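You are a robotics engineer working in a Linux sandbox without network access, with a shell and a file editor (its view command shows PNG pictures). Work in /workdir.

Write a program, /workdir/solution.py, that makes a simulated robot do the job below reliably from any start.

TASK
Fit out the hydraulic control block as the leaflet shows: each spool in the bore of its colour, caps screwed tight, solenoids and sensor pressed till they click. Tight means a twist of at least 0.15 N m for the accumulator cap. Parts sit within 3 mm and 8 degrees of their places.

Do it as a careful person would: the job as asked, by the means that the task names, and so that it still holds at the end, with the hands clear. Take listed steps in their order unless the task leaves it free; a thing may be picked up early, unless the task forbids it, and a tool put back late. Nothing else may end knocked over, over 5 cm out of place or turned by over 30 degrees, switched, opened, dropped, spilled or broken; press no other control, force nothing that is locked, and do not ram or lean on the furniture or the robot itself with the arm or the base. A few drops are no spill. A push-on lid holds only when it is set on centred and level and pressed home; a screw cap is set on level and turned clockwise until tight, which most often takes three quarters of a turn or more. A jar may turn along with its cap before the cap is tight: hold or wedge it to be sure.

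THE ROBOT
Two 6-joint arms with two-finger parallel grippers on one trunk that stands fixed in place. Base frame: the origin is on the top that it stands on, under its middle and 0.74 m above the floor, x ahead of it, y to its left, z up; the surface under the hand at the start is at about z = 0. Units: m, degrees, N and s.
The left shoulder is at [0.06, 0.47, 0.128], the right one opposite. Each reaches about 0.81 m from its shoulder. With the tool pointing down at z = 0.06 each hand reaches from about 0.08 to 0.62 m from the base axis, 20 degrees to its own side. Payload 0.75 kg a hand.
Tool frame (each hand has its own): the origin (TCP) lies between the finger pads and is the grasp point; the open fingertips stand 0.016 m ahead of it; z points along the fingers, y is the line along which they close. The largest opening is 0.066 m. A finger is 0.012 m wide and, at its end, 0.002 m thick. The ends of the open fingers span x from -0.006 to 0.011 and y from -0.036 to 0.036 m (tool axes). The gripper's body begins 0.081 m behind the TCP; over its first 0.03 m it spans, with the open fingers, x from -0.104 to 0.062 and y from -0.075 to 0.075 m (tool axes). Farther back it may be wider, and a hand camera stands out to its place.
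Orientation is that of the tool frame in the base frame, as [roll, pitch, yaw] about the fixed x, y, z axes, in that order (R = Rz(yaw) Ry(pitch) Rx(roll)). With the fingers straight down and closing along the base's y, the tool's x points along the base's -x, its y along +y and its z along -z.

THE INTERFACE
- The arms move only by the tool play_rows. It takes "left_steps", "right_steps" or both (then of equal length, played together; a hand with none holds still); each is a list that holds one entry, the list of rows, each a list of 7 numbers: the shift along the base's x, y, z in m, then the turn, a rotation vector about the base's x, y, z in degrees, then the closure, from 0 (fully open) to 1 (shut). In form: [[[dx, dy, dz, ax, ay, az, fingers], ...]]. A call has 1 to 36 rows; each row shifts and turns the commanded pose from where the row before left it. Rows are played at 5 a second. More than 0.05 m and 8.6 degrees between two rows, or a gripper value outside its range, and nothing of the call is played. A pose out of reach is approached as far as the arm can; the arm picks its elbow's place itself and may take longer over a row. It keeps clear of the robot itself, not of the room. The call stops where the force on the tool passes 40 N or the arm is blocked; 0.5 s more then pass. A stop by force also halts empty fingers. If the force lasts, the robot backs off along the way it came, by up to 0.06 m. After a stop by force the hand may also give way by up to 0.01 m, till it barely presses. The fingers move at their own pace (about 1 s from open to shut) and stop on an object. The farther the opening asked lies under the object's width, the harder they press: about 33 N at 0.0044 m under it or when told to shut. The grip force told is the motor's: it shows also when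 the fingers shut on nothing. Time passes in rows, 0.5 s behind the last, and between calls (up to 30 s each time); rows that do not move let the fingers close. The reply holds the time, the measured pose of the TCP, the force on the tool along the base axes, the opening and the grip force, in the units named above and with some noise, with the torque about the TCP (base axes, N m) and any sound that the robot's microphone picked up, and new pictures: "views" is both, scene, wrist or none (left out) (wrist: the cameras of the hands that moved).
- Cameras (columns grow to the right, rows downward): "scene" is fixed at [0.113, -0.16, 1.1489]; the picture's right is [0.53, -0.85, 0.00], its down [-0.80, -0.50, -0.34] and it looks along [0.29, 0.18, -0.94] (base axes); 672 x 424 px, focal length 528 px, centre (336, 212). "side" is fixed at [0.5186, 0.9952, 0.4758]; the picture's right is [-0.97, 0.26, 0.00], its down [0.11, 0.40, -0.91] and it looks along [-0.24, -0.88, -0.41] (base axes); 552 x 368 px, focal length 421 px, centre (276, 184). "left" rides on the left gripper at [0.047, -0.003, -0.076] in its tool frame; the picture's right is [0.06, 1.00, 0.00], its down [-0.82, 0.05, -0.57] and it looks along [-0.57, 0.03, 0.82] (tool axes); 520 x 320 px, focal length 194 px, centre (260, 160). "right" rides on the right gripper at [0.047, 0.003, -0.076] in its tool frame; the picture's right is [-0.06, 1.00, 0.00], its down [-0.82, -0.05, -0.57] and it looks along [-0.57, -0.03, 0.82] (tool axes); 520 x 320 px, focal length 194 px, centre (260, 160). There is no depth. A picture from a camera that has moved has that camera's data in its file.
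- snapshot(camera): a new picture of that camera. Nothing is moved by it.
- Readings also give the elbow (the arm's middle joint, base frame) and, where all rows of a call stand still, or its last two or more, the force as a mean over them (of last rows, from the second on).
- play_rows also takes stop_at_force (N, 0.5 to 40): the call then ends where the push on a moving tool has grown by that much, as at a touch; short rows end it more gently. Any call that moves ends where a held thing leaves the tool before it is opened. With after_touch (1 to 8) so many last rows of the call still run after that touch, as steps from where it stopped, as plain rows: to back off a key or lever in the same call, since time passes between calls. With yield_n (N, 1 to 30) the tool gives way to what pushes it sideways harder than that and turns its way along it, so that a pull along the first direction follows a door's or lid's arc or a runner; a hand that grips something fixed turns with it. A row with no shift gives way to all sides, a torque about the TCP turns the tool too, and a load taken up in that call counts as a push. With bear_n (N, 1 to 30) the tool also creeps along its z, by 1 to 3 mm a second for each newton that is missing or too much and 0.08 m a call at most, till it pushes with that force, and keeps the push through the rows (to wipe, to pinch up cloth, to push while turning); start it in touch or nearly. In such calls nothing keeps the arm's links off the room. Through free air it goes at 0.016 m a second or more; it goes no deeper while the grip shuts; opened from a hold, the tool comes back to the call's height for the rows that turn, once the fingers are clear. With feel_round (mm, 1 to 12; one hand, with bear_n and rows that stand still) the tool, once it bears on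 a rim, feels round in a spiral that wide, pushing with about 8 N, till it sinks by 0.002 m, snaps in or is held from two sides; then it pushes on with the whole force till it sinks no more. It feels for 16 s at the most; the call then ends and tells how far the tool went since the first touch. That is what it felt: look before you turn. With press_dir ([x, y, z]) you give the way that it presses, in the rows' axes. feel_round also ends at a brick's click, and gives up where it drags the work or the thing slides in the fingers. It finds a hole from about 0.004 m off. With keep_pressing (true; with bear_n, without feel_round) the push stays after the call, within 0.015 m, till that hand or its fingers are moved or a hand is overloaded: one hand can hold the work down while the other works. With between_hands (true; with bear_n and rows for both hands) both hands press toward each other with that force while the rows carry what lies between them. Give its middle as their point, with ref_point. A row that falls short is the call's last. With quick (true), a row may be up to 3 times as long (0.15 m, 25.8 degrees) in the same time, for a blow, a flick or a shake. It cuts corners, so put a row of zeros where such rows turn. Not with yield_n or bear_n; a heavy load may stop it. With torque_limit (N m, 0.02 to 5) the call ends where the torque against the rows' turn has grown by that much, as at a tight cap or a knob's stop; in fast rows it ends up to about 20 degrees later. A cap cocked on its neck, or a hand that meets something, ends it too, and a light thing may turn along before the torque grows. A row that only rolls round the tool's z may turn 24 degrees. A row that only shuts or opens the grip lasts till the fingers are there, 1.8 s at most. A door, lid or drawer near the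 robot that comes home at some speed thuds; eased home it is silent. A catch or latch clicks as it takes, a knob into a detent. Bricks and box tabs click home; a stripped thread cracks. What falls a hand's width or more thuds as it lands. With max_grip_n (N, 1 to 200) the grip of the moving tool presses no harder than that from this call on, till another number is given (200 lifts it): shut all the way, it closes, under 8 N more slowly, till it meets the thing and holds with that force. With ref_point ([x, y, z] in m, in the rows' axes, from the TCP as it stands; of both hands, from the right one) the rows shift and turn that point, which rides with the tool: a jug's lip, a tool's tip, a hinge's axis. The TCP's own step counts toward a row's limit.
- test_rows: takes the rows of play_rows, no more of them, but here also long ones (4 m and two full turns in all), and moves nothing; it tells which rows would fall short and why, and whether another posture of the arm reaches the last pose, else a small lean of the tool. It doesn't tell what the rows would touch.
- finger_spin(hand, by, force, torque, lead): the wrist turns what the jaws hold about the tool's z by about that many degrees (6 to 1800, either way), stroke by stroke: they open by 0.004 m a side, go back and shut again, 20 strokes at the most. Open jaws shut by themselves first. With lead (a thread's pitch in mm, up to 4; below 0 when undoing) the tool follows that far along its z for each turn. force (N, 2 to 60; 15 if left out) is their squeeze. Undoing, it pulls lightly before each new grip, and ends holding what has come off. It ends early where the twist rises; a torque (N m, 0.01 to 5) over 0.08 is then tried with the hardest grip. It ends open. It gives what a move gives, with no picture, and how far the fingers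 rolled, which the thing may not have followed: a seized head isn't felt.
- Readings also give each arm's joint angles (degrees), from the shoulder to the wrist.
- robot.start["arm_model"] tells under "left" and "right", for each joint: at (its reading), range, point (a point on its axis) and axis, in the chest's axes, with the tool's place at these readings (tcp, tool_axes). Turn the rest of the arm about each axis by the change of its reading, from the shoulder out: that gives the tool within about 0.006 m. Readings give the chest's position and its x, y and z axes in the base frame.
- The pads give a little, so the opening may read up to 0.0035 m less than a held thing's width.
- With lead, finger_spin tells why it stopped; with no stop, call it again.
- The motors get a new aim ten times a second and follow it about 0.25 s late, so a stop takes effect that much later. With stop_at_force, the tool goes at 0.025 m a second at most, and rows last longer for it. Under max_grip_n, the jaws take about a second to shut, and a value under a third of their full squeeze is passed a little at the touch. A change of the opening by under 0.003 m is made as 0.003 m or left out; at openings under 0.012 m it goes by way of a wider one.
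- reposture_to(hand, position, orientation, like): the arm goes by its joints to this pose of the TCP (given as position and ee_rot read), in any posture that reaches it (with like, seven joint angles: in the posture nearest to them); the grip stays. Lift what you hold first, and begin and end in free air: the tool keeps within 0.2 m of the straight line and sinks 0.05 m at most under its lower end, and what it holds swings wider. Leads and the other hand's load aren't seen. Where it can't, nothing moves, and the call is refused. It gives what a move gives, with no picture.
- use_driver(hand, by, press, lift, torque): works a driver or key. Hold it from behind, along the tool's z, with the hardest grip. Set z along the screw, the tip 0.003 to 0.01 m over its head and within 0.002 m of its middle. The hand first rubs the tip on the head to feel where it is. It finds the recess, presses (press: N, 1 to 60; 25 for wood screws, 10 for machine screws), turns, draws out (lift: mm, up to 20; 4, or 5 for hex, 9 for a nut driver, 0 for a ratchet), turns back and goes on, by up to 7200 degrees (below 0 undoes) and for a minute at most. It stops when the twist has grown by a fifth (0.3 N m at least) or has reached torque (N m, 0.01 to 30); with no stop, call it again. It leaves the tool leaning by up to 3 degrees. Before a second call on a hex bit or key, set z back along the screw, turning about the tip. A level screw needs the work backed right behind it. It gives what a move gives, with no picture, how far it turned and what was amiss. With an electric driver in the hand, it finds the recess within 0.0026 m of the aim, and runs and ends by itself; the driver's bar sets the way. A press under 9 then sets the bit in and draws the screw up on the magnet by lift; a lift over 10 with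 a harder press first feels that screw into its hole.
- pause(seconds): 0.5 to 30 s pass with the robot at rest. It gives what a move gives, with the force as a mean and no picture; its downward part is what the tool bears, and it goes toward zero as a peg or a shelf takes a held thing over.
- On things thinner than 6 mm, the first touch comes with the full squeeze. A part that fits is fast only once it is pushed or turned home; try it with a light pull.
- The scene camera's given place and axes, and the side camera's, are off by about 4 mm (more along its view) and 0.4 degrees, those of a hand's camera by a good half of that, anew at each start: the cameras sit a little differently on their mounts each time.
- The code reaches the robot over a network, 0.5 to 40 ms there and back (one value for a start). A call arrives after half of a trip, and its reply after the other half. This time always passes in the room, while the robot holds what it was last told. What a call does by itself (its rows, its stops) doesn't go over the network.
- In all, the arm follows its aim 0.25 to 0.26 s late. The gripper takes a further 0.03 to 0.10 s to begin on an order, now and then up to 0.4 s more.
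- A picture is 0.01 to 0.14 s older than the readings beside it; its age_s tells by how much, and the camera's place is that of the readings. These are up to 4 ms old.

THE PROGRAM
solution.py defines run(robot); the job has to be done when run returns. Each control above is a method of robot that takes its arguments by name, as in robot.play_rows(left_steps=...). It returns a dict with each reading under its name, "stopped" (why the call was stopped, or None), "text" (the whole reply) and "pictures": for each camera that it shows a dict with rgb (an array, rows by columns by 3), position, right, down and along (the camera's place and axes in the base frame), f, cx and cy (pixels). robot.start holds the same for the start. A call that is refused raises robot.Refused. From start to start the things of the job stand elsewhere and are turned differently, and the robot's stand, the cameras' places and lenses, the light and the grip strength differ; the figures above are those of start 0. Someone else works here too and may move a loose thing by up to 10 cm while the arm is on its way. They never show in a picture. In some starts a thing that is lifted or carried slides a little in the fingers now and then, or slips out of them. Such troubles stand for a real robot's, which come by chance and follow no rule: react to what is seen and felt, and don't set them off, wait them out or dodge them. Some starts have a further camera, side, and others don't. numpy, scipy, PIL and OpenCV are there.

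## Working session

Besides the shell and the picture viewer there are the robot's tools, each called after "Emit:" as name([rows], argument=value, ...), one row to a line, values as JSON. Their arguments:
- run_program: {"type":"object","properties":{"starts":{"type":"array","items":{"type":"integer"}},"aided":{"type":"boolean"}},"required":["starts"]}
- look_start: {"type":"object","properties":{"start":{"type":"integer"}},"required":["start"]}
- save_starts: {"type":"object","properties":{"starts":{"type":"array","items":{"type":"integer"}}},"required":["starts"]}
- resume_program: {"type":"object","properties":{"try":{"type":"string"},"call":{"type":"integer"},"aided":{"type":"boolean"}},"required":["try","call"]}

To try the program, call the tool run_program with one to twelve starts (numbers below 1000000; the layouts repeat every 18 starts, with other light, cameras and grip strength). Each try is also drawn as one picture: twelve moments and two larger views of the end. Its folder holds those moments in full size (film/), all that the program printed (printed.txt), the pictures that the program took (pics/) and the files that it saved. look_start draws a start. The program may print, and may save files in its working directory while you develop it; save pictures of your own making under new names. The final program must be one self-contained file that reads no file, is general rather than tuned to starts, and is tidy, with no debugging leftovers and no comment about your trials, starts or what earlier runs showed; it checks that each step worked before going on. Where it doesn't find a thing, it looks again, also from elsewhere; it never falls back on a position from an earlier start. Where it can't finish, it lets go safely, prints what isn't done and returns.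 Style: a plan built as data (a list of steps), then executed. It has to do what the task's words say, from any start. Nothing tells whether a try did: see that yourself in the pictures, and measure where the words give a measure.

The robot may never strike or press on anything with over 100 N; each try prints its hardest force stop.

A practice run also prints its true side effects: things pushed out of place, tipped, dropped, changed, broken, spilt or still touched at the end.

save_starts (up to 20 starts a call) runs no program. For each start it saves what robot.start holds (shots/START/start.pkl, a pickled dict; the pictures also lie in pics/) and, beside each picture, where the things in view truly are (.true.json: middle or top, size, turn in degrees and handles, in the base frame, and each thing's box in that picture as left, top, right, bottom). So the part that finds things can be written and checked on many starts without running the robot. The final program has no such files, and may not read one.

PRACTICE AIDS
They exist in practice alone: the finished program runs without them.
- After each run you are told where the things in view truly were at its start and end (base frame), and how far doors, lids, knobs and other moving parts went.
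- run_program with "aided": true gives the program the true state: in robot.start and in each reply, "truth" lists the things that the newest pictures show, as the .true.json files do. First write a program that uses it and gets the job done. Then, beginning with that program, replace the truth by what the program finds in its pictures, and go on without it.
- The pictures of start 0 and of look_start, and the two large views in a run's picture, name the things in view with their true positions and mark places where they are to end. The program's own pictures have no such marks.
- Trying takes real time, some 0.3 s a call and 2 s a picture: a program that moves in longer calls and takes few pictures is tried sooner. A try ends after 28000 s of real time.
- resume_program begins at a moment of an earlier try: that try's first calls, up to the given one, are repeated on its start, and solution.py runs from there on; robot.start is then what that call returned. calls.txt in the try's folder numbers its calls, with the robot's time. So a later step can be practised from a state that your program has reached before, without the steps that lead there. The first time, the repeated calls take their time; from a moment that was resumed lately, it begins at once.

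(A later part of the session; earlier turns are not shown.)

```bash
cd /workdir && cat src/e_parts.py src/f_colour.py src/g_bench.py
```

```text
# ---------------------------------------------------------------- the parts

@dataclass(frozen=True)
class Kind:
    """A turned part. Its sections, from the foot that goes into the bore, are (length, radius, colour) in mm.

    `grip` is how far over the foot the fingertips take it and `entry` how deep they may put it in. One that stays in
    sight ends `seat` deep. `ends` is the colour of its end faces, and one that `lies` is no good at standing."""
    name: str
    grip: float
    entry: float
    sections: tuple
    seat: float = None
    ends: str = None
    lies: bool = False

    @cached_property
    def steps(self):
        """Where the sections begin and end, from the middle."""
        ends = np.cumsum([0] + [s[0] for s in self.sections]) * MM
        return ends - ends[-1] / 2

    @cached_property
    def radii(self):
        return np.array([s[1] for s in self.sections]) * MM

    @property
    def length(self):
        return 2 * self.steps[-1]

    @property
    def radius(self):
        return self.radii.max()

    @property
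    def width(self):
        """The width between the fingertips."""
        return 2 * self.radii[np.searchsorted(self.steps, self.grip - self.length / 2) - 1]

    @property
    def reversible(self):
        return len(self.sections) == 1


KINDS = {kind.name: kind for kind in (
    Kind("accumulator spring", 11 * MM, 9 * MM, ((22, 10, "orange"),)),
    Kind("piston", 8.5 * MM, 7 * MM, ((16, 11.5, "steel"),), ends="white"),
    Kind("cap", 10.5 * MM, 2 * MM, ((6, 11, "steel"), (13.3, 15, "grey"), (0.7, 14.3, "grey")), seat=6.5 * MM),
    Kind("valve spring", 10.5 * MM, 9 * MM, ((20, 7, "wire"),)),
    *(Kind(f"{colour} spool", 17 * MM, 10 * MM, ((34, 7.5, colour),)) for colour in COLOURS),
    Kind("solenoid", 25 * MM, 7 * MM, ((9.5, 7.5, "steel"), (29, 14, "gold"), (5, 13.5, "black"), (9.5, 6, "black")),
         seat=8 * MM, lies=True),
    Kind("strainer", 22 * MM, 11 * MM, ((23, 9.5, "mesh"), (13, 9.5, "white")), seat=22 * MM),
    Kind("sensor", 26 * MM, 13 * MM, ((14, 4.75, "gold"), (5, 9.5, "gold"), (15, 8.5, "teal"), (7, 6, "teal")),
         seat=14 * MM, lies=True))}


def frame_about(axis):
    """Some axes whose z is the given one; unless that is upright, their y is level."""
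    y = unit(np.cross(UP, axis) if abs(axis[2]) < 0.99 else np.cross(axis, [1.0, 0, 0]))
    return np.stack([np.cross(y, axis), y, axis], 1)


@dataclass(eq=False)
class Part:
    """A part at a place. Its axis points from its foot to its head."""
    kind: Kind
    centre: np.ndarray
    axis: np.ndarray

    @classmethod
    def resting(cls, kind, x, y, axis, ground=0.0):
        part = cls(kind, np.array([x, y, 0.0]), np.asarray(axis, float))
        part.centre[2] = ground + part.depth(part.axis[2])
        return part

    @classmethod
    def entered(cls, kind, mouth, depth):
        return cls(kind, mouth + UP * (kind.length / 2 - depth), UP)

    def depth(self, rise):
        """How far the part reaches below its middle when its axis rises by this much."""
        rise = np.asarray(rise)[..., None]
        ends = np.maximum(-rise * self.kind.steps[:-1], -rise * self.kind.steps[1:])
        return (ends + self.kind.radii * np.sqrt(np.maximum(1 - rise ** 2, 0))).max(-1)

    def point(self, height):
        """The point of the axis at a height over the foot."""
        return self.centre + (height - self.kind.length / 2) * self.axis

    def moved(self, position, axes):
        """The part in the base frame, if it is given in a frame with this pose."""
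        return Part(self.kind, position + axes @ self.centre, axes @ self.axis)

    def seen_from(self, position, axes):
        return Part(self.kind, (self.centre - position) @ axes, self.axis @ axes)

    def solids(self):
        steps, axes = self.kind.steps, frame_about(self.axis)
        return [Solid(self.centre + self.axis * (a + b) / 2, axes, np.array([r, r, (b - a) / 2]), r)
                for a, b, r in zip(steps, steps[1:], self.kind.radii)]

    def meets(self, other):
        """Whether the other part's middle lies in this one, so that both can only be one and the same."""
        return min(solid.distance(other.centre) for solid in self.solids()) < 0.5 * other.kind.radius

    def rims(self):
        """Points round the ends of the sections."""
        ring = np.array([heading(a) for a in np.arange(0, 360, 45) * DEG])
        return np.vstack([(ring * s.half[0] + end * s.half * UP) @ s.axes.T + s.centre for s in self.solids() for end in (-1, 1)])

    def cast(self, origin, rays, swell=0.0):
        """How many ray lengths away each ray meets the part (inf if it doesn't), on which section, and if on an end."""
        start = origin - self.centre
        z0, dz = start @ self.axis, rays @ self.axis + 1e-12
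        a, b = (rays * rays).sum(-1) - dz * dz + 1e-12, rays @ start - z0 * dz
        steps, radii = self.kind.steps[:, None], self.kind.radii[:, None] + swell
        square = b * b - a * (start @ start - z0 * z0 - radii ** 2)
        root, low, high = np.sqrt(np.maximum(square, 0)), (steps[:-1] - swell - z0) / dz, (steps[1:] + swell - z0) / dz
        wall, end = (-b - root) / a, np.minimum(low, high)
        enter, leave = np.maximum(wall, end), np.minimum((-b + root) / a, np.maximum(low, high))
        enter = np.where((square > 0) & (enter < leave), enter, np.inf)
        section = enter.argmin(0)
        return enter.min(0), section, (end > wall)[section, np.arange(len(rays))]

# ---------------------------------------------------------------- colours

BENCH_RGB = np.array([112.0, 124.0, 119.0])
LABELS = ("hidden", "bench", "tray", "white", "grey", "rough", "black", "red", "orange", "gold", "green", "teal", "blue")
HIDDEN, BENCH, TRAY, WHITE, GREY, ROUGH, BLACK = range(7)
# For each vivid colour: the range of its hue in degrees and the least strength of its tint.
HUES = {"red": (-14, 25, 80), "orange": (-50, -14, 100), "gold": (-105, -50, 100), "green": (-158, -115, 75),
        "teal": (-200, -158, 75), "blue": (80, 140, 75)}


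def shades(rgb):
    """Red and blue against green in thousandths, and the log of the brightness against the bench's."""
    total = rgb.sum(-1) + 30
    return (1000 * (rgb[..., 0] - rgb[..., 1]) / total, 1000 * (rgb[..., 2] - rgb[..., 1]) / total,
            np.log(total / float(BENCH_RGB.sum() + 30)))


def bench_colour(view):
    """The bench's colour in this picture, or None if little of it shows."""
    rows, columns = view.rgb.shape[:2]
    pixels = np.stack(np.meshgrid(np.arange(0, columns, 4), np.arange(0, rows, 4)), -1).reshape(-1, 2)
    x, y, _ = view.on_plane(pixels, 0).T
    rgb = sample(view.rgb, pixels)[view.sees(pixels) & (np.abs(x - 0.3) < 0.35) & (np.abs(y) < 0.62)].astype(float)
    red, blue, light = shades(rgb)
    rgb = rgb[(red < -12) & (red > -80) & (np.abs(blue + 15) < 40) & (light > -0.8)]
    return np.median(rgb, 0) if len(rgb) >= 100 else None


def colour_cast(views):
    """The bench's colour as one camera shows it."""
    colours = [colour for colour in map(bench_colour, views) if colour is not None]
    return np.median(colours, 0) if colours else BENCH_RGB


def roughness(rgb):
    """How much fine detail each pixel has around it, such as the turns of a spring."""
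    grey = cv2.cvtColor(rgb, cv2.COLOR_RGB2GRAY)
    smooth = cv2.medianBlur(grey, 5)
    return cv2.GaussianBlur(cv2.absdiff(grey, smooth) / (smooth + np.float32(30)), (0, 0), 1.2)


def label_pixels(view, cast):
    """Gives each pixel of the view one of the LABELS."""
    own = bench_colour(view)
    level = BENCH_RGB.sum() / (cast if own is None else own).sum()
    balance = np.float32(BENCH_RGB / cast * cast.sum() / BENCH_RGB.sum())
    rgb = cv2.GaussianBlur(view.rgb.astype(np.float32), (0, 0), 0.6)
    unclipped = np.clip((252 - rgb.max(-1, keepdims=True)) / 17, 0, 1)
    red, blue, light = shades(rgb * (1 + (balance - 1) * unclipped) * np.float32(level))
    free = np.ones(light.shape, bool) if view.free is None else view.free
    neutral = 0.6 * (red + 31) + 0.8 * (blue + 13)
    benchlike = (free & (np.hypot(red + 31, blue + 13) < 14)).astype(np.float32)
    around = cv2.blur(light * benchlike, (31, 31)) / (cv2.blur(benchlike, (31, 31)) + 0.01)
    labels = np.full(light.shape, BENCH, np.uint8)
    labels[(neutral > 16) | (np.abs(light - around) > 0.27) | (light > 0.55)] = GREY
    labels[(labels == GREY) & (light > 0.35)] = WHITE
    labels[(labels == GREY) & (light - around < -0.4)] = BLACK
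    labels[(red > -14) & (blue < -17) & (light > -0.5)] = TRAY
    labels[roughness(view.rgb) > np.where(labels <= TRAY, 0.06, 0.04)] = ROUGH
    tint, hue = np.hypot(red + 12, blue + 12), np.degrees(np.arctan2(blue, red))
    for name, (low, high, least) in HUES.items():
        labels[(tint > least) & ((hue - low) % 360 < high - low)] = LABELS.index(name)
    view.labels = labels * free
    return view

# ---------------------------------------------------------------- the furniture

TRAY_HALF, TRAY_TOP = np.array([88, 117]) * MM, 12 * MM


def plane_grid(xs, ys, height):
    return np.stack([*np.meshgrid(xs, ys, indexing="ij"), np.full((len(xs), len(ys)), height)], -1)


def label_votes(views, points):
    """For each point of a grid, how strongly the views show each label there. Near views count more."""
    votes = np.zeros((points[..., 0].size, len(LABELS)), np.float32)
    for view in views:
        labels = sample(view.labels, view.project(points), cv2.INTER_NEAREST, cv2.BORDER_CONSTANT)
        votes[np.arange(len(votes)), labels.ravel()] += 0.25 ** 2 / ((points - view.position) ** 2).sum(-1).ravel()
    votes[:, HIDDEN] = 0.02
    return votes.reshape(*points.shape[:-1], -1)


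def patches(mask, width, points):
    """The grid points of each patch of the mask that is at least so many cells wide, the largest first."""
    count, index = cv2.connectedComponents(cv2.morphologyEx(mask.astype(np.uint8), cv2.MORPH_OPEN, np.ones((width, width))))
    return sorted((points[index == i] for i in range(1, count)), key=len, reverse=True)


def leaflet_solid(x, y, yaw, width):
    """The leaflet, which leans back from the middle of its lower edge."""
    axes, half = rot_z(yaw) @ rot_y(30 * DEG), np.array([0.04, width / 2, 0.16])
    return Solid(np.array([x, y, 0]) + axes @ (half * [1, 0, 1]), axes, half)


def find_trays(views, block):
    """The two trays, which lie square beside the block."""
    step = 1.5 * MM
    local = plane_grid(np.arange(-0.2, 0.2, step), np.arange(-0.52, 0.52, step), TRAY_TOP)
    votes = label_votes(views, on_block(block, local))
    share = (votes[..., TRAY] - votes[..., BENCH]) / votes.sum(-1)
    fit = cv2.blur(share, tuple(np.round(2 * TRAY_HALF[::-1] / step).astype(int) | 1))
    best = [np.where(side * local[..., 1] > 0.2, fit, -1).argmax() for side in (1, -1)]
    return [Solid.standing(*on_block(block, local.reshape(-1, 3)[i])[:2], block[2], TRAY_HALF, TRAY_TOP)
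            for i in best if fit.flat[i] > 0.3]


def find_backdrop(views, block):
    """The leaflet with the wall behind it, and the bins, as far as they show."""
    points = plane_grid(np.arange(0.1, 0.42, 3 * MM) + block[0], np.arange(-0.75, 0.75, 3 * MM), 0)
    votes = label_votes(views, points)
    votes[..., BENCH] *= 3
    labels, solids = votes.argmax(-1), []
    for patch in patches(labels > BLACK, 14, points):
        low, high = patch.min(0) - 0.01, patch.max(0) + 0.01
        solids.append(Solid.standing(*(low + high)[:2] / 2, 0, (high - low)[:2] / 2, 0.085))
    paper = (labels > BENCH) & (labels <= BLACK) & (np.abs(points[..., 1] - block[1]) < 0.42) & (points[..., 0] < block[0] + 0.35)
    for patch in patches(paper, 14, points)[:1]:
        ys = np.unique(patch[:, 1])
        front = np.array([patch[patch[:, 1] == y, 0].min() for y in ys])
        half = len(ys) // 2
        slope = np.median((front[-half:] - front[:half]) / (ys[-half:] - ys[:half]))
        x = np.median(front - slope * (ys - ys.mean()))
        solids += [leaflet_solid(x - 2 * MM, ys.mean(), -np.arctan(slope), np.ptp(ys) + 0.02),
                   Solid.standing(x + 0.3, 0, 0, (0.1, 1), 0.6)]
    return solids


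def block_solids(block):
    """The block, the clamps and the plate of its fixture."""
    return [Solid.standing(*block, BLOCK_HALF, BLOCK_TOP), Solid.standing(*block, BLOCK_HALF + 11 * MM, 28 * MM),
            Solid.standing(*block, BLOCK_HALF + (15 * MM, 17 * MM), 10 * MM)]


def robot_solids(shoulders):
    """The trunk and the feet of the arms."""
    solids = [Solid.standing(0, 0, 0, (0.05, 0.05), 0.05, 0.05), Solid.standing(0, 0, 0, (0.03, 0.03), 1.0, 0.03)]
    for x, y, _ in shoulders:
        solids += [Solid.standing(x, y, 0, (0.112, 0.112), 0.02, 0.1), Solid.standing(x, y, 0, (0.07, 0.07), 0.16, 0.07)]
    return solids
```

```bash
cd /workdir && cat src/h_find.py src/i_plan.py
```

```text
# ---------------------------------------------------------------- finding parts

# How much each label speaks for a surface of a colour.
MATCH = {
    "red": dict(red=1, orange=0.3, grey=0.2, rough=0.2, black=0.3),
    "orange": dict(orange=1, red=0.3, gold=0.3, grey=0.3, rough=0.4, black=0.6, bench=-0.6),
    "gold": dict(gold=1, orange=0.5, white=0.3, grey=0.3, rough=0.2, black=0.3),
    "green": dict(green=1, teal=0.2, grey=0.2, rough=0.2, black=0.3),
    "teal": dict(teal=1, green=0.2, grey=0.2, rough=0.2, black=0.3),
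    "blue": dict(blue=1, grey=0.2, rough=0.2, black=0.3),
    "wire": dict(white=0, grey=0.4, rough=1, black=0.7, bench=-0.4),
    "steel": dict(white=0.3, grey=0.8, rough=0.8, black=0.9, bench=-0.4),
    "mesh": dict(white=0.7, grey=1, rough=0.9, black=0.9, bench=-0.5),
    "white": dict(white=1, grey=0.5, rough=0.3),
    "grey": dict(white=0, grey=1, rough=0.5, black=0.9),
    "black": dict(grey=0.6, rough=0.5, black=1, bench=-0.8),
    "glare": dict.fromkeys(LABELS[WHITE:], 0.8)}
MATCH = {colour: np.float32([row.get(label, {"hidden": 0, "bench": -1}.get(label, -0.3)) for label in LABELS])
         for colour, row in MATCH.items()}


def hide_furniture(view, tall, trays, fitted=()):
    """Leaves labels only where loose parts can show; the trays count as bench."""
    labels, on_tray = view.labels, covered(view, [replace(tray, half=tray.half + 2 * MM) for tray in trays])
    labels[on_tray & (labels == WHITE)] = HIDDEN
    labels[on_tray & (labels == TRAY)] = BENCH
    labels[labels == TRAY] = GREY
    labels[covered(view, [replace(solid, half=solid.half + MM) for solid in tall])] = HIDDEN
    for part in fitted:
        hide_part(view, part)
    return view


class Template:
    """Points of a part and of a rim around it, with what the labels of some views count for there."""

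    def __init__(self, part, views, fineness=11):
        self.part, self.probes, kind = part, [], part.kind
        step = np.sqrt(2 * kind.radius * kind.length) / fineness
        count = int((np.hypot(kind.length / 2, kind.radius) + 5 * MM) / step)
        square = plane_grid(*[np.arange(-count, count + 1) * step] * 2, 0).reshape(-1, 3) @ rot_z(0.5)
        sides = np.array([MATCH[section[2]] for section in kind.sections])
        ends = sides if kind.ends is None else np.array([MATCH[kind.ends]] * len(sides))
        around = -np.maximum(np.maximum(sides, ends).max(0), 0) ** 2
        shares = np.array([min(1, 0.2 / np.linalg.norm(part.centre - view.position)) ** 2 for view in views])
        for view, share in zip(views, shares / shares.sum()):
            sight = part.centre - view.position
            rays = sight + square @ frame_about(unit(sight)).T
            far, section, on_end = part.cast(view.position, rays)
            inner, outer = (part.cast(view.position, rays, swell)[0] for swell in (1 * MM, 4 * MM))
            face, rim = np.isfinite(far), np.isfinite(outer) & ~np.isfinite(inner)
            points = np.vstack([rays[face] * far[face, None], rays[rim] * (outer[rim, None] + 4 * MM / np.linalg.norm(sight))])
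            worth = np.vstack([np.where(on_end[face, None], ends[section[face]], sides[section[face]]),
                               np.tile(around * 0.7 * face.sum() / max(rim.sum(), 1), (rim.sum(), 1))])
            self.probes.append((view, points - sight, worth, face.sum(), share * (step / MM) ** 2))
        self.area = sum(faces * weight for *_, faces, weight in self.probes)

    def scores(self, shifts, turns=None):
        """For each shift, with its turn about the middle: the area that fits, and the area that isn't hidden."""
        fitting, showing = 0.0, 0.0
        for view, points, worth, faces, weight in self.probes:
            points = points if turns is None else points @ turns.transpose(0, 2, 1)
            pixels = view.project(points + (self.part.centre + shifts)[:, None])
            labels = sample(view.labels, pixels, cv2.INTER_NEAREST, cv2.BORDER_CONSTANT)
            fitting += weight * worth[np.arange(len(worth)), labels].sum(1)
            showing += weight * (labels[:, :faces] != HIDDEN).sum(1)
        return fitting, showing

    def score(self):
        fitting, showing = self.scores(np.zeros((1, 3)))
        return fitting[0], fitting[0] / (showing[0] + 0.1 * self.area)

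    def worth(self, shifts, turns):
        return 60 * self.scores(shifts, turns)[0] / self.area


def still_there(part, view):
    """Whether a view shows the part at its place. Its ends may glare in any colour."""
    return max(Template(replace(part, kind=replace(part.kind, ends=ends)), [view]).score()[1] for ends in (None, "glare")) > 0.2


def refine(part, model, views, doubt, shift, turn):
    """The pose near the part's own at which its model fits the views best. `doubt` prices unlikely centres and axes."""
    rng = np.random.default_rng(0)
    spread = np.diag(np.array([shift, shift, shift, turn, turn, turn]) ** 2)
    for number in range(9):
        if number % 3 == 0:
            template, mean = model(part, views), np.zeros(6)
        tries = rng.multivariate_normal(mean, spread, 160, method="eigh")
        turns = Rotation.from_rotvec(np.cross(template.part.axis, tries[:, 3:])).as_matrix()
        value = template.worth(tries[:, :3], turns) - doubt(template.part.centre + tries[:, :3], turns @ template.part.axis)
        best = tries[np.argsort(-value)[:24]]
        spread = 0.7 * (best - mean).T @ (best - mean) / len(best) + 0.2 * spread
        mean = best.mean(0)
        part = Part(part.kind, template.part.centre + mean[:3],
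                    from_rotvec(np.cross(template.part.axis, mean[3:])) @ template.part.axis)
    return part


def surprise(miss, usual):
    """The price of a miss, which grows only slowly once it is far more than usual."""
    return 1.5 * np.log1p((miss / usual) ** 2)


def resting_doubt(part, trays):
    """Parts touch the bench and stand or lie flat, unless a tray bears them."""
    by_tray = any(tray.distance(part.centre * [1, 1, 0]) < part.kind.length / 2 for tray in trays)

    def doubt(centres, axes):
        gap, rise = centres[:, 2] - part.depth(axes[:, 2]), np.arcsin(np.clip(np.abs(axes[:, 2]), 0, 1))
        slant = np.minimum(rise, np.pi / 2 - rise)
        if by_tray:
            return surprise(gap, 2 * MM) + 0.5 * surprise(slant, 4 * DEG) + (np.maximum(gap - TRAY_TOP, -gap).clip(0) / MM) ** 2
        return (gap / (1.5 * MM)) ** 2 + (slant / (3 * DEG)) ** 2

    return doubt


def best_views(views, point, most=5):
    """The nearest views that show a point, from unlike directions."""
    star = point + np.vstack([np.zeros(3), np.eye(3), -np.eye(3)]) * 8 * MM
    shown = {view: (sample(view.labels, view.project(star), cv2.INTER_NEAREST, cv2.BORDER_CONSTANT) != HIDDEN).mean()
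             for view in views}
    chosen = []
    for view in sorted((v for v in views if shown[v] > 0.4), key=lambda v: np.linalg.norm(v.position - point) / shown[v]):
        if all(unit(view.position - point) @ unit(other.position - point) < np.cos(10 * DEG) for other in chosen):
            chosen.append(view)
    return chosen[:most]


def sightings(views, low, high):
    """The points just over the bench where the views agree that a small thing is, with the labels that show there."""
    points = plane_grid(*(np.arange(a - 0.05, b + 0.05, 2 * MM) for a, b in zip(low, high)), 10 * MM)
    votes = cv2.GaussianBlur(label_votes(views, points), (0, 0), 1.5)
    share = votes[..., WHITE:].sum(-1) / (votes.sum(-1) + 0.1)
    fullness = cv2.GaussianBlur(share, (0, 0), 2)
    no_bench = cv2.morphologyEx(np.uint8(votes[..., BENCH] < 0.4 * votes.sum(-1)), cv2.MORPH_OPEN, np.ones((35, 35)))
    peaks = (share > 0.45) & (fullness == cv2.dilate(fullness, np.ones((9, 9)))) & (no_bench == 0)
    peaks &= ((points[..., :2] > low) & (points[..., :2] < high)).all(-1)
    return list(zip(points[peaks], cv2.blur(votes, (7, 7))[peaks]))


def guesses(kind, point, views, trays):
    """The best fits of a kind near a point, standing and lying."""
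    span = np.linspace(-1, 1, 9) * max(9 * MM, 0.35 * kind.length)
    shifts = plane_grid(span, span, 0).reshape(-1, 3)

    def placed(axis):
        part = Part.resting(kind, *point[:2], axis)
        fitting, showing = Template(part, views, 7).scores(shifts)
        best = fitting.argmax()
        return fitting[best], fitting[best] / (showing[best] + 1), replace(part, centre=part.centre + shifts[best])

    standing = [UP] + [-UP] * (not kind.reversible)
    lying = [heading(a) for a in np.arange(0, 180 * len(standing), 22.5) * DEG]
    fits = [max(map(placed, axes), key=lambda fit: fit[0]) for axes in (standing, lying)]
    return [refine(part, Template, views, resting_doubt(part, trays), 2 * MM, 8 * DEG)
            for fitting, share, part in fits if share > 0.15 and fitting > 0.75 * max(fit[0] for fit in fits)]


def hide_part(view, part):
    view.labels[covered(view, [replace(solid, half=solid.half + MM) for solid in part.solids()])] = HIDDEN


def find_parts(views, low, high, trays, kinds=KINDS.values()):
    """The loose parts between two corners of the bench, each with the share of it that fits."""
    views = [replace(view, labels=view.labels.copy()) for view in views]
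    templates = []
    for point, votes in sightings(views, low, high):
        near = best_views(views, point)
        for kind in kinds if near else ():
            if max(MATCH[section[2]][WHITE:] @ votes[WHITE:] for section in kind.sections) > 0.35 * votes[WHITE:].sum():
                templates += [Template(part, near) for part in guesses(kind, point, near, trays)]
    found = []
    while templates:
        scores = [template.score() for template in templates]
        likely = [1.2 if t.part.axis[2] > 0.95 and not t.part.kind.lies else 1 for t in templates]
        best = int(np.argmax(np.multiply(likely, [max(share, 0) * fitting for fitting, share in scores])))
        part, share = templates.pop(best).part, scores[best][1]
        if share > 0.25:
            found.append((part, share))
            for view in views:
                hide_part(view, part)
            templates = [template for template in templates if not part.meets(template.part)]
    return found


def edge_points(part, eye):
    """Points on the edges of a part that show from a place, with the edges' directions there."""
    points, tangents, frame = [], [], frame_about(part.axis)
    sight = (eye - part.centre) @ frame
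    for low, high, radius in zip(part.kind.steps, part.kind.steps[1:], part.kind.radii):
        ring = np.array([heading(a) for a in np.arange(0, 2 * np.pi, 1.2 * MM / radius)])
        for height in (low, high):
            points.append(radius * ring + height * UP)
            tangents.append(np.cross(UP, ring))
        grazing = np.arccos(min(radius / np.hypot(*sight[:2]), 1))
        for side in (-1, 1) if grazing else ():
            heights = np.arange(low + 0.6 * MM, high, 1.2 * MM)[:, None]
            points.append(radius * heading(np.arctan2(sight[1], sight[0]) + side * grazing) + heights * UP)
            tangents.append(np.tile(UP, (len(heights), 1)))
    points, tangents = part.centre + np.vstack(points) @ frame.T, np.vstack(tangents) @ frame.T
    shows = part.cast(eye, points - eye, -0.1 * MM)[0] > 0.995
    return points[shows], tangents[shows]


class Edges:
    """The edges of a part in some views, with how sharply the pictures change across them nearby."""
    OFFSETS = np.arange(-14, 14.01, 0.25)

    def __init__(self, part, views):
        self.part, self.probes = part, []
        for view in views:
            points, tangents = edge_points(part, view.position)
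            pixels = view.project(points)
            along = view.project(points + MM * tangents) - pixels
            along /= np.linalg.norm(along, axis=1, keepdims=True) + 1e-9
            normals = along[:, ::-1] * [1, -1]
            lines = pixels[:, None] + self.OFFSETS[:, None] * normals[:, None]
            image = cv2.GaussianBlur(np.log(view.rgb.astype(np.float32) + 25), (0, 0), 0.6)
            change = sum(sample(image, lines + side * along[:, None] + step * normals[:, None]) * step
                         for side in (-1, 0, 1) for step in (-0.6, 0.6))
            sharp = np.linalg.norm(change, axis=-1).astype(np.float32)
            sharp = (sharp / (cv2.dilate(sharp, np.ones((1, 17))) + 0.15)) ** 2
            self.probes.append((view, points - part.centre, pixels, normals, np.where(view.sees(lines), sharp, 0.3)))

    def worth(self, shifts, turns):
        """For each shift, with its turn about the middle, how well the edges fit, up to 100."""
        total = 0.0
        for view, points, pixels, normals, sharp in self.probes:
            moved = view.project(points @ turns.transpose(0, 2, 1) + (self.part.centre + shifts)[:, None])
            columns = (((moved - pixels) * normals).sum(-1) - self.OFFSETS[0]) / 0.25
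            total += sample(sharp, np.stack([columns, np.broadcast_to(np.arange(len(points)), columns.shape)], -1)).mean(1)
        return 100 * total / len(self.probes)


def polish(part, views, trays):
    """The pose of a resting part made exact by its edges."""
    resting = resting_doubt(part, trays)

    def doubt(centres, axes):
        return (resting(centres, axes) + (np.linalg.norm(centres - part.centre, axis=1) / (1.5 * MM)) ** 2
                + (np.linalg.norm(axes - part.axis, axis=1) / (5 * DEG)) ** 2)

    return refine(part, Edges, views, doubt, MM, 2.5 * DEG)


def height_over(part, view):
    """How far over its expected place an upright part shows, and how well its edges fit there."""
    span = np.array([-1.2, -0.6, 0, 0.6, 1.2]) * MM
    shifts = np.stack(np.meshgrid(span, span, np.arange(-4, 9, 0.5) * MM), -1).reshape(-1, 3)
    fit = Edges(part, [view]).worth(shifts, np.tile(np.eye(3), (len(shifts), 1, 1)))
    return shifts[fit.argmax(), 2], fit.max()


def measure_held(held, view, camera):
    """A held part's pose in the tool frame, where the camera has this place, and how well its edges fit.

    The picture tells little of its distance, so that stays as it was unless the part has plainly slid."""
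    view, sight = replace(view, position=camera[0], axes=camera[1]), unit((held.centre - camera[0]) * [1, 0, 1])
    ways = np.array([np.cross([0, 1, 0], sight), [0, 1, 0], sight])
    spans = np.arange(-7, 7.1, 0.7) * MM, np.array([-0.5, 0, 0.5]) * MM, np.arange(-8, 8.1, 2) * MM, np.arange(-27, 28, 3) * DEG
    part = held
    for scale in (1, 0.3, 0.1):
        tries = np.stack(np.meshgrid(*spans), -1).reshape(-1, 4) * [scale, scale ** 0.5, scale, scale]
        shifts, turns = tries[:, :3] @ ways, Rotation.from_rotvec(tries[:, 3:] * [0, 1, 0]).as_matrix()
        centres, axes, fit = part.centre + shifts, turns @ part.axis, Edges(part, [view]).worth(shifts, turns)
        across, _, along = np.abs((centres - held.centre) @ ways.T).T
        doubt = ((centres[:, 1] / (0.6 * MM)) ** 2 + 2 * surprise(across, 1.5 * MM) + (along / np.maximum(MM, 0.7 * across)) ** 2
                 + 2 * surprise(np.cross(held.axis, axes)[:, 1], 2 * DEG))
        best = np.argmax(fit - doubt)
        part = Part(held.kind, centres[best], axes[best])
    return part, fit[best]

# ---------------------------------------------------------------- ways to hold a part

LEANS = np.array([0, 10, -10, 20, -20, 30, -30, 38, -38, 45, -45, 52, -52, 60, -60, 75, -75, 90, -90, 110, -110, 130, -130]) * DEG
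RESTING_PRICE = 4


@dataclass
class Stance:
    """A tool pose that has a part, which sits in the hand as `held`, at some place."""
    arm: Arm
    held: Part
    position: np.ndarray
    axes: np.ndarray
    gap: float
    cost: float

    def over(self, height):
        """The pose so far up the steepest way out that stays between the fingers."""
        return self.position + height * unit(UP - self.axes[:, 1] * self.axes[2, 1]), self.axes

    def corrected(self, held):
        """The nearest stance that has the part at the same place although it sits in the hand like this."""
        place = self.held.moved(self.position, self.axes)
        axes = from_rotvec(np.cross(self.axes @ held.axis, place.axis)) @ self.axes
        return replace(self, held=held, position=place.centre - axes @ held.centre, axes=axes)


def cheapest(options):
    return min(filter(None, options), key=lambda option: option.cost, default=None)


def in_hand(kind, lean):
    """A part in the tool frame, taken so that the tool leans by this much when the part is upright.

    Fingers that come from its side reach beyond its axis, or they would squeeze it out."""
    axis = UP @ tool_axes(0, lean)
    beyond = min(4.5 * MM, 0.18 * kind.width) * axis[0] * np.cross([0, 1, 0], axis)
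    return Part(kind, PAD + beyond + (kind.length / 2 - kind.grip) * axis, axis)


def free_length(held):
    """How far the foot of a held part stands out beyond the fingers."""
    return ((finger_points(held.kind.width, 1) - held.point(0)) @ held.axis).min()


def strain(q, axes):
    """The price of a posture: far out, near the wrist's dead point or twisted, the arm is soft and less exact."""
    _, _, elbow, twist, bend, roll = q / DEG
    return ((max(45 - elbow, 0) / 15) ** 2 + (max(35 - bend, 0) / 15) ** 2 + (max(bend - 105, 0) / 15) ** 2
            + (twist / 60) ** 2 + (roll / 200) ** 2 + (axes[2, 1] / 0.2) ** 2 + 1 + axes[2, 2])


def best_stance(arm, held, part, solids, lift=0.0):
    """The cheapest stance that has the part at its place, or None. The room is judged `lift` higher."""
    across = unit(np.cross([0, 1, 0], held.axis))
    own = np.stack([across, np.cross(held.axis, across), held.axis], 1)
    options, frame = [], frame_about(part.axis)
    for turn in np.arange(0, 360, 10) * DEG:
        axes = frame @ rot_z(turn) @ own.T
        position = part.centre - axes @ held.centre
        if abs(axes[2, 1]) < 0.4 and axes[2, 2] < -0.45:
            q = arm.solve(position + UP * lift, axes)
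            if q is not None and arm.solve(position + UP * 0.04, axes) is not None:
                options.append((strain(q, axes), q, position, axes))
    best = None
    for spare, price in ((13 * MM, 0), (8 * MM, 1.5)) if options else ():
        gap = held.kind.width + spare
        shape = hand_shape(gap)
        for cost, q, position, axes in sorted(options, key=lambda option: option[0]):
            if best is not None and cost + price >= best.cost:
                break
            room = arm.room(q, shape, solids, 6 * MM)
            cost += price + 6 * (1 - room / (6 * MM)) ** 2
            if room > 0.5 * MM and (best is None or cost < best.cost):
                best = Stance(arm, held, position, axes, gap, cost)
    return best


def takes(arms, part, solids, leans=LEANS):
    """The stances to take a part in: the best for each arm and lean that works."""
    ways = [part, replace(part, axis=-part.axis)] if part.kind.reversible else [part]
    options = (cheapest(best_stance(arm, in_hand(part.kind, lean), way, solids) for way in ways) for arm in arms for lean in leans)
    return list(filter(None, options))


def entry_depth(held):
    """How deep a held part is put into its bore before the fingers let it go."""
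    return min(free_length(held) - 1.5 * MM, held.kind.entry)


def entry_stance(arm, held, mouth, solids):
    """The best stance that has a held part entered into the bore with this mouth, or None.

    The hand camera judges the place of the foot best when it looks along the part."""
    depth = entry_depth(held)
    if depth < min(3.5 * MM, held.kind.entry):
        return None
    stance = best_stance(arm, held, Part.entered(held.kind, mouth, depth), solids, 4 * MM)
    shallow = max(min(6.5 * MM, held.kind.entry) - depth, 0) / MM
    sideways = np.cross(held.axis, unit(held.centre - arm.calibration.mount[0]))[1]
    far = max(np.hypot(*(mouth - arm.kinematics.shoulder)[:2]) - 0.48, 0) / 0.08
    return stance and replace(stance, cost=stance.cost + shallow ** 2 + 3 * sideways ** 2 + far ** 2)


@dataclass
class Move:
    """Take a part in this stance and enter it, or else rest it on the bench first for another grip."""
    part: Part
    take: Stance
    cost: float
    rest: Part = None


def resting_places(kind, solids, near):
    """Places for a part on free patches of the bench, the roomiest and nearest first."""
    points = plane_grid(np.arange(0.06, 0.56, 0.02), np.arange(-0.5, 0.51, 0.02), 6 * MM).reshape(-1, 3)
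    room = np.min([solid.distance(points) for solid in solids], 0) - np.hypot(kind.radius, kind.length / 2 * kind.lies)
    order = np.argsort(np.linalg.norm(points - near, axis=1) - 5 * np.minimum(room, 0.045))
    spots = []
    for point in points[order[room[order] > 0.012]]:
        if all(np.linalg.norm(point - spot) > 0.035 for spot in spots):
            spots.append(point)
    return spots


class Planner:
    """Finds how a part gets into one bore."""

    def __init__(self, arms, kind, mouth, solids):
        self.arms, self.kind, self.mouth, self.entries = arms, kind, mouth, {}
        self.solids = solids

    def entry_cost(self, take):
        key = take.arm.hand, take.held.axis.tobytes()
        if key not in self.entries:
            stance = entry_stance(take.arm, take.held, self.mouth, self.solids(None))
            self.entries[key] = np.inf if stance is None else stance.cost
        return self.entries[key]

    def direct(self, part, options):
        return cheapest(Move(part, take, take.cost + self.entry_cost(take)) for take in options if self.entry_cost(take) < np.inf)

    def by_rest(self, part, options):
        solids, best = self.solids(part), None
        leans = np.array([-45, -38, -52] if self.kind.lies else [0, 10, 20]) * DEG
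        axes = [heading(a) for a in np.arange(0, 360, 30) * DEG] if self.kind.lies else [UP]
        options = sorted(options, key=lambda take: take.cost)
        for number, spot in enumerate(resting_places(self.kind, solids, self.mouth * [0.8, 0.5, 0])[:60] if options else ()):
            for rest in (Part.resting(self.kind, *spot[:2], axis) for axis in axes):
                onward = self.direct(rest, takes(self.arms, rest, solids, leans))
                for take in options if onward else ():
                    cost = take.cost + onward.cost + RESTING_PRICE
                    if best is not None and cost >= best.cost:
                        break
                    put = best_stance(take.arm, take.held, rest, solids)
                    best = cheapest([best, put and Move(part, take, cost + put.cost, rest)])
            if best is not None and best.cost < options[0].cost + RESTING_PRICE + 1 + 0.2 * number:
                break
        return best

    def plan(self, parts):
        """The cheapest move for any of these parts, or None."""
        options = {part: takes(self.arms, part, self.solids(part)) for part in parts}
        best = cheapest(self.direct(part, options[part]) for part in parts)
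        for part in sorted((p for p in parts if options[p]), key=lambda p: cheapest(options[p]).cost):
            if best is None or (best.rest is None and best.cost > cheapest(options[part]).cost + RESTING_PRICE + 2):
                best = cheapest([best, self.by_rest(part, options[part])])
        return best
```

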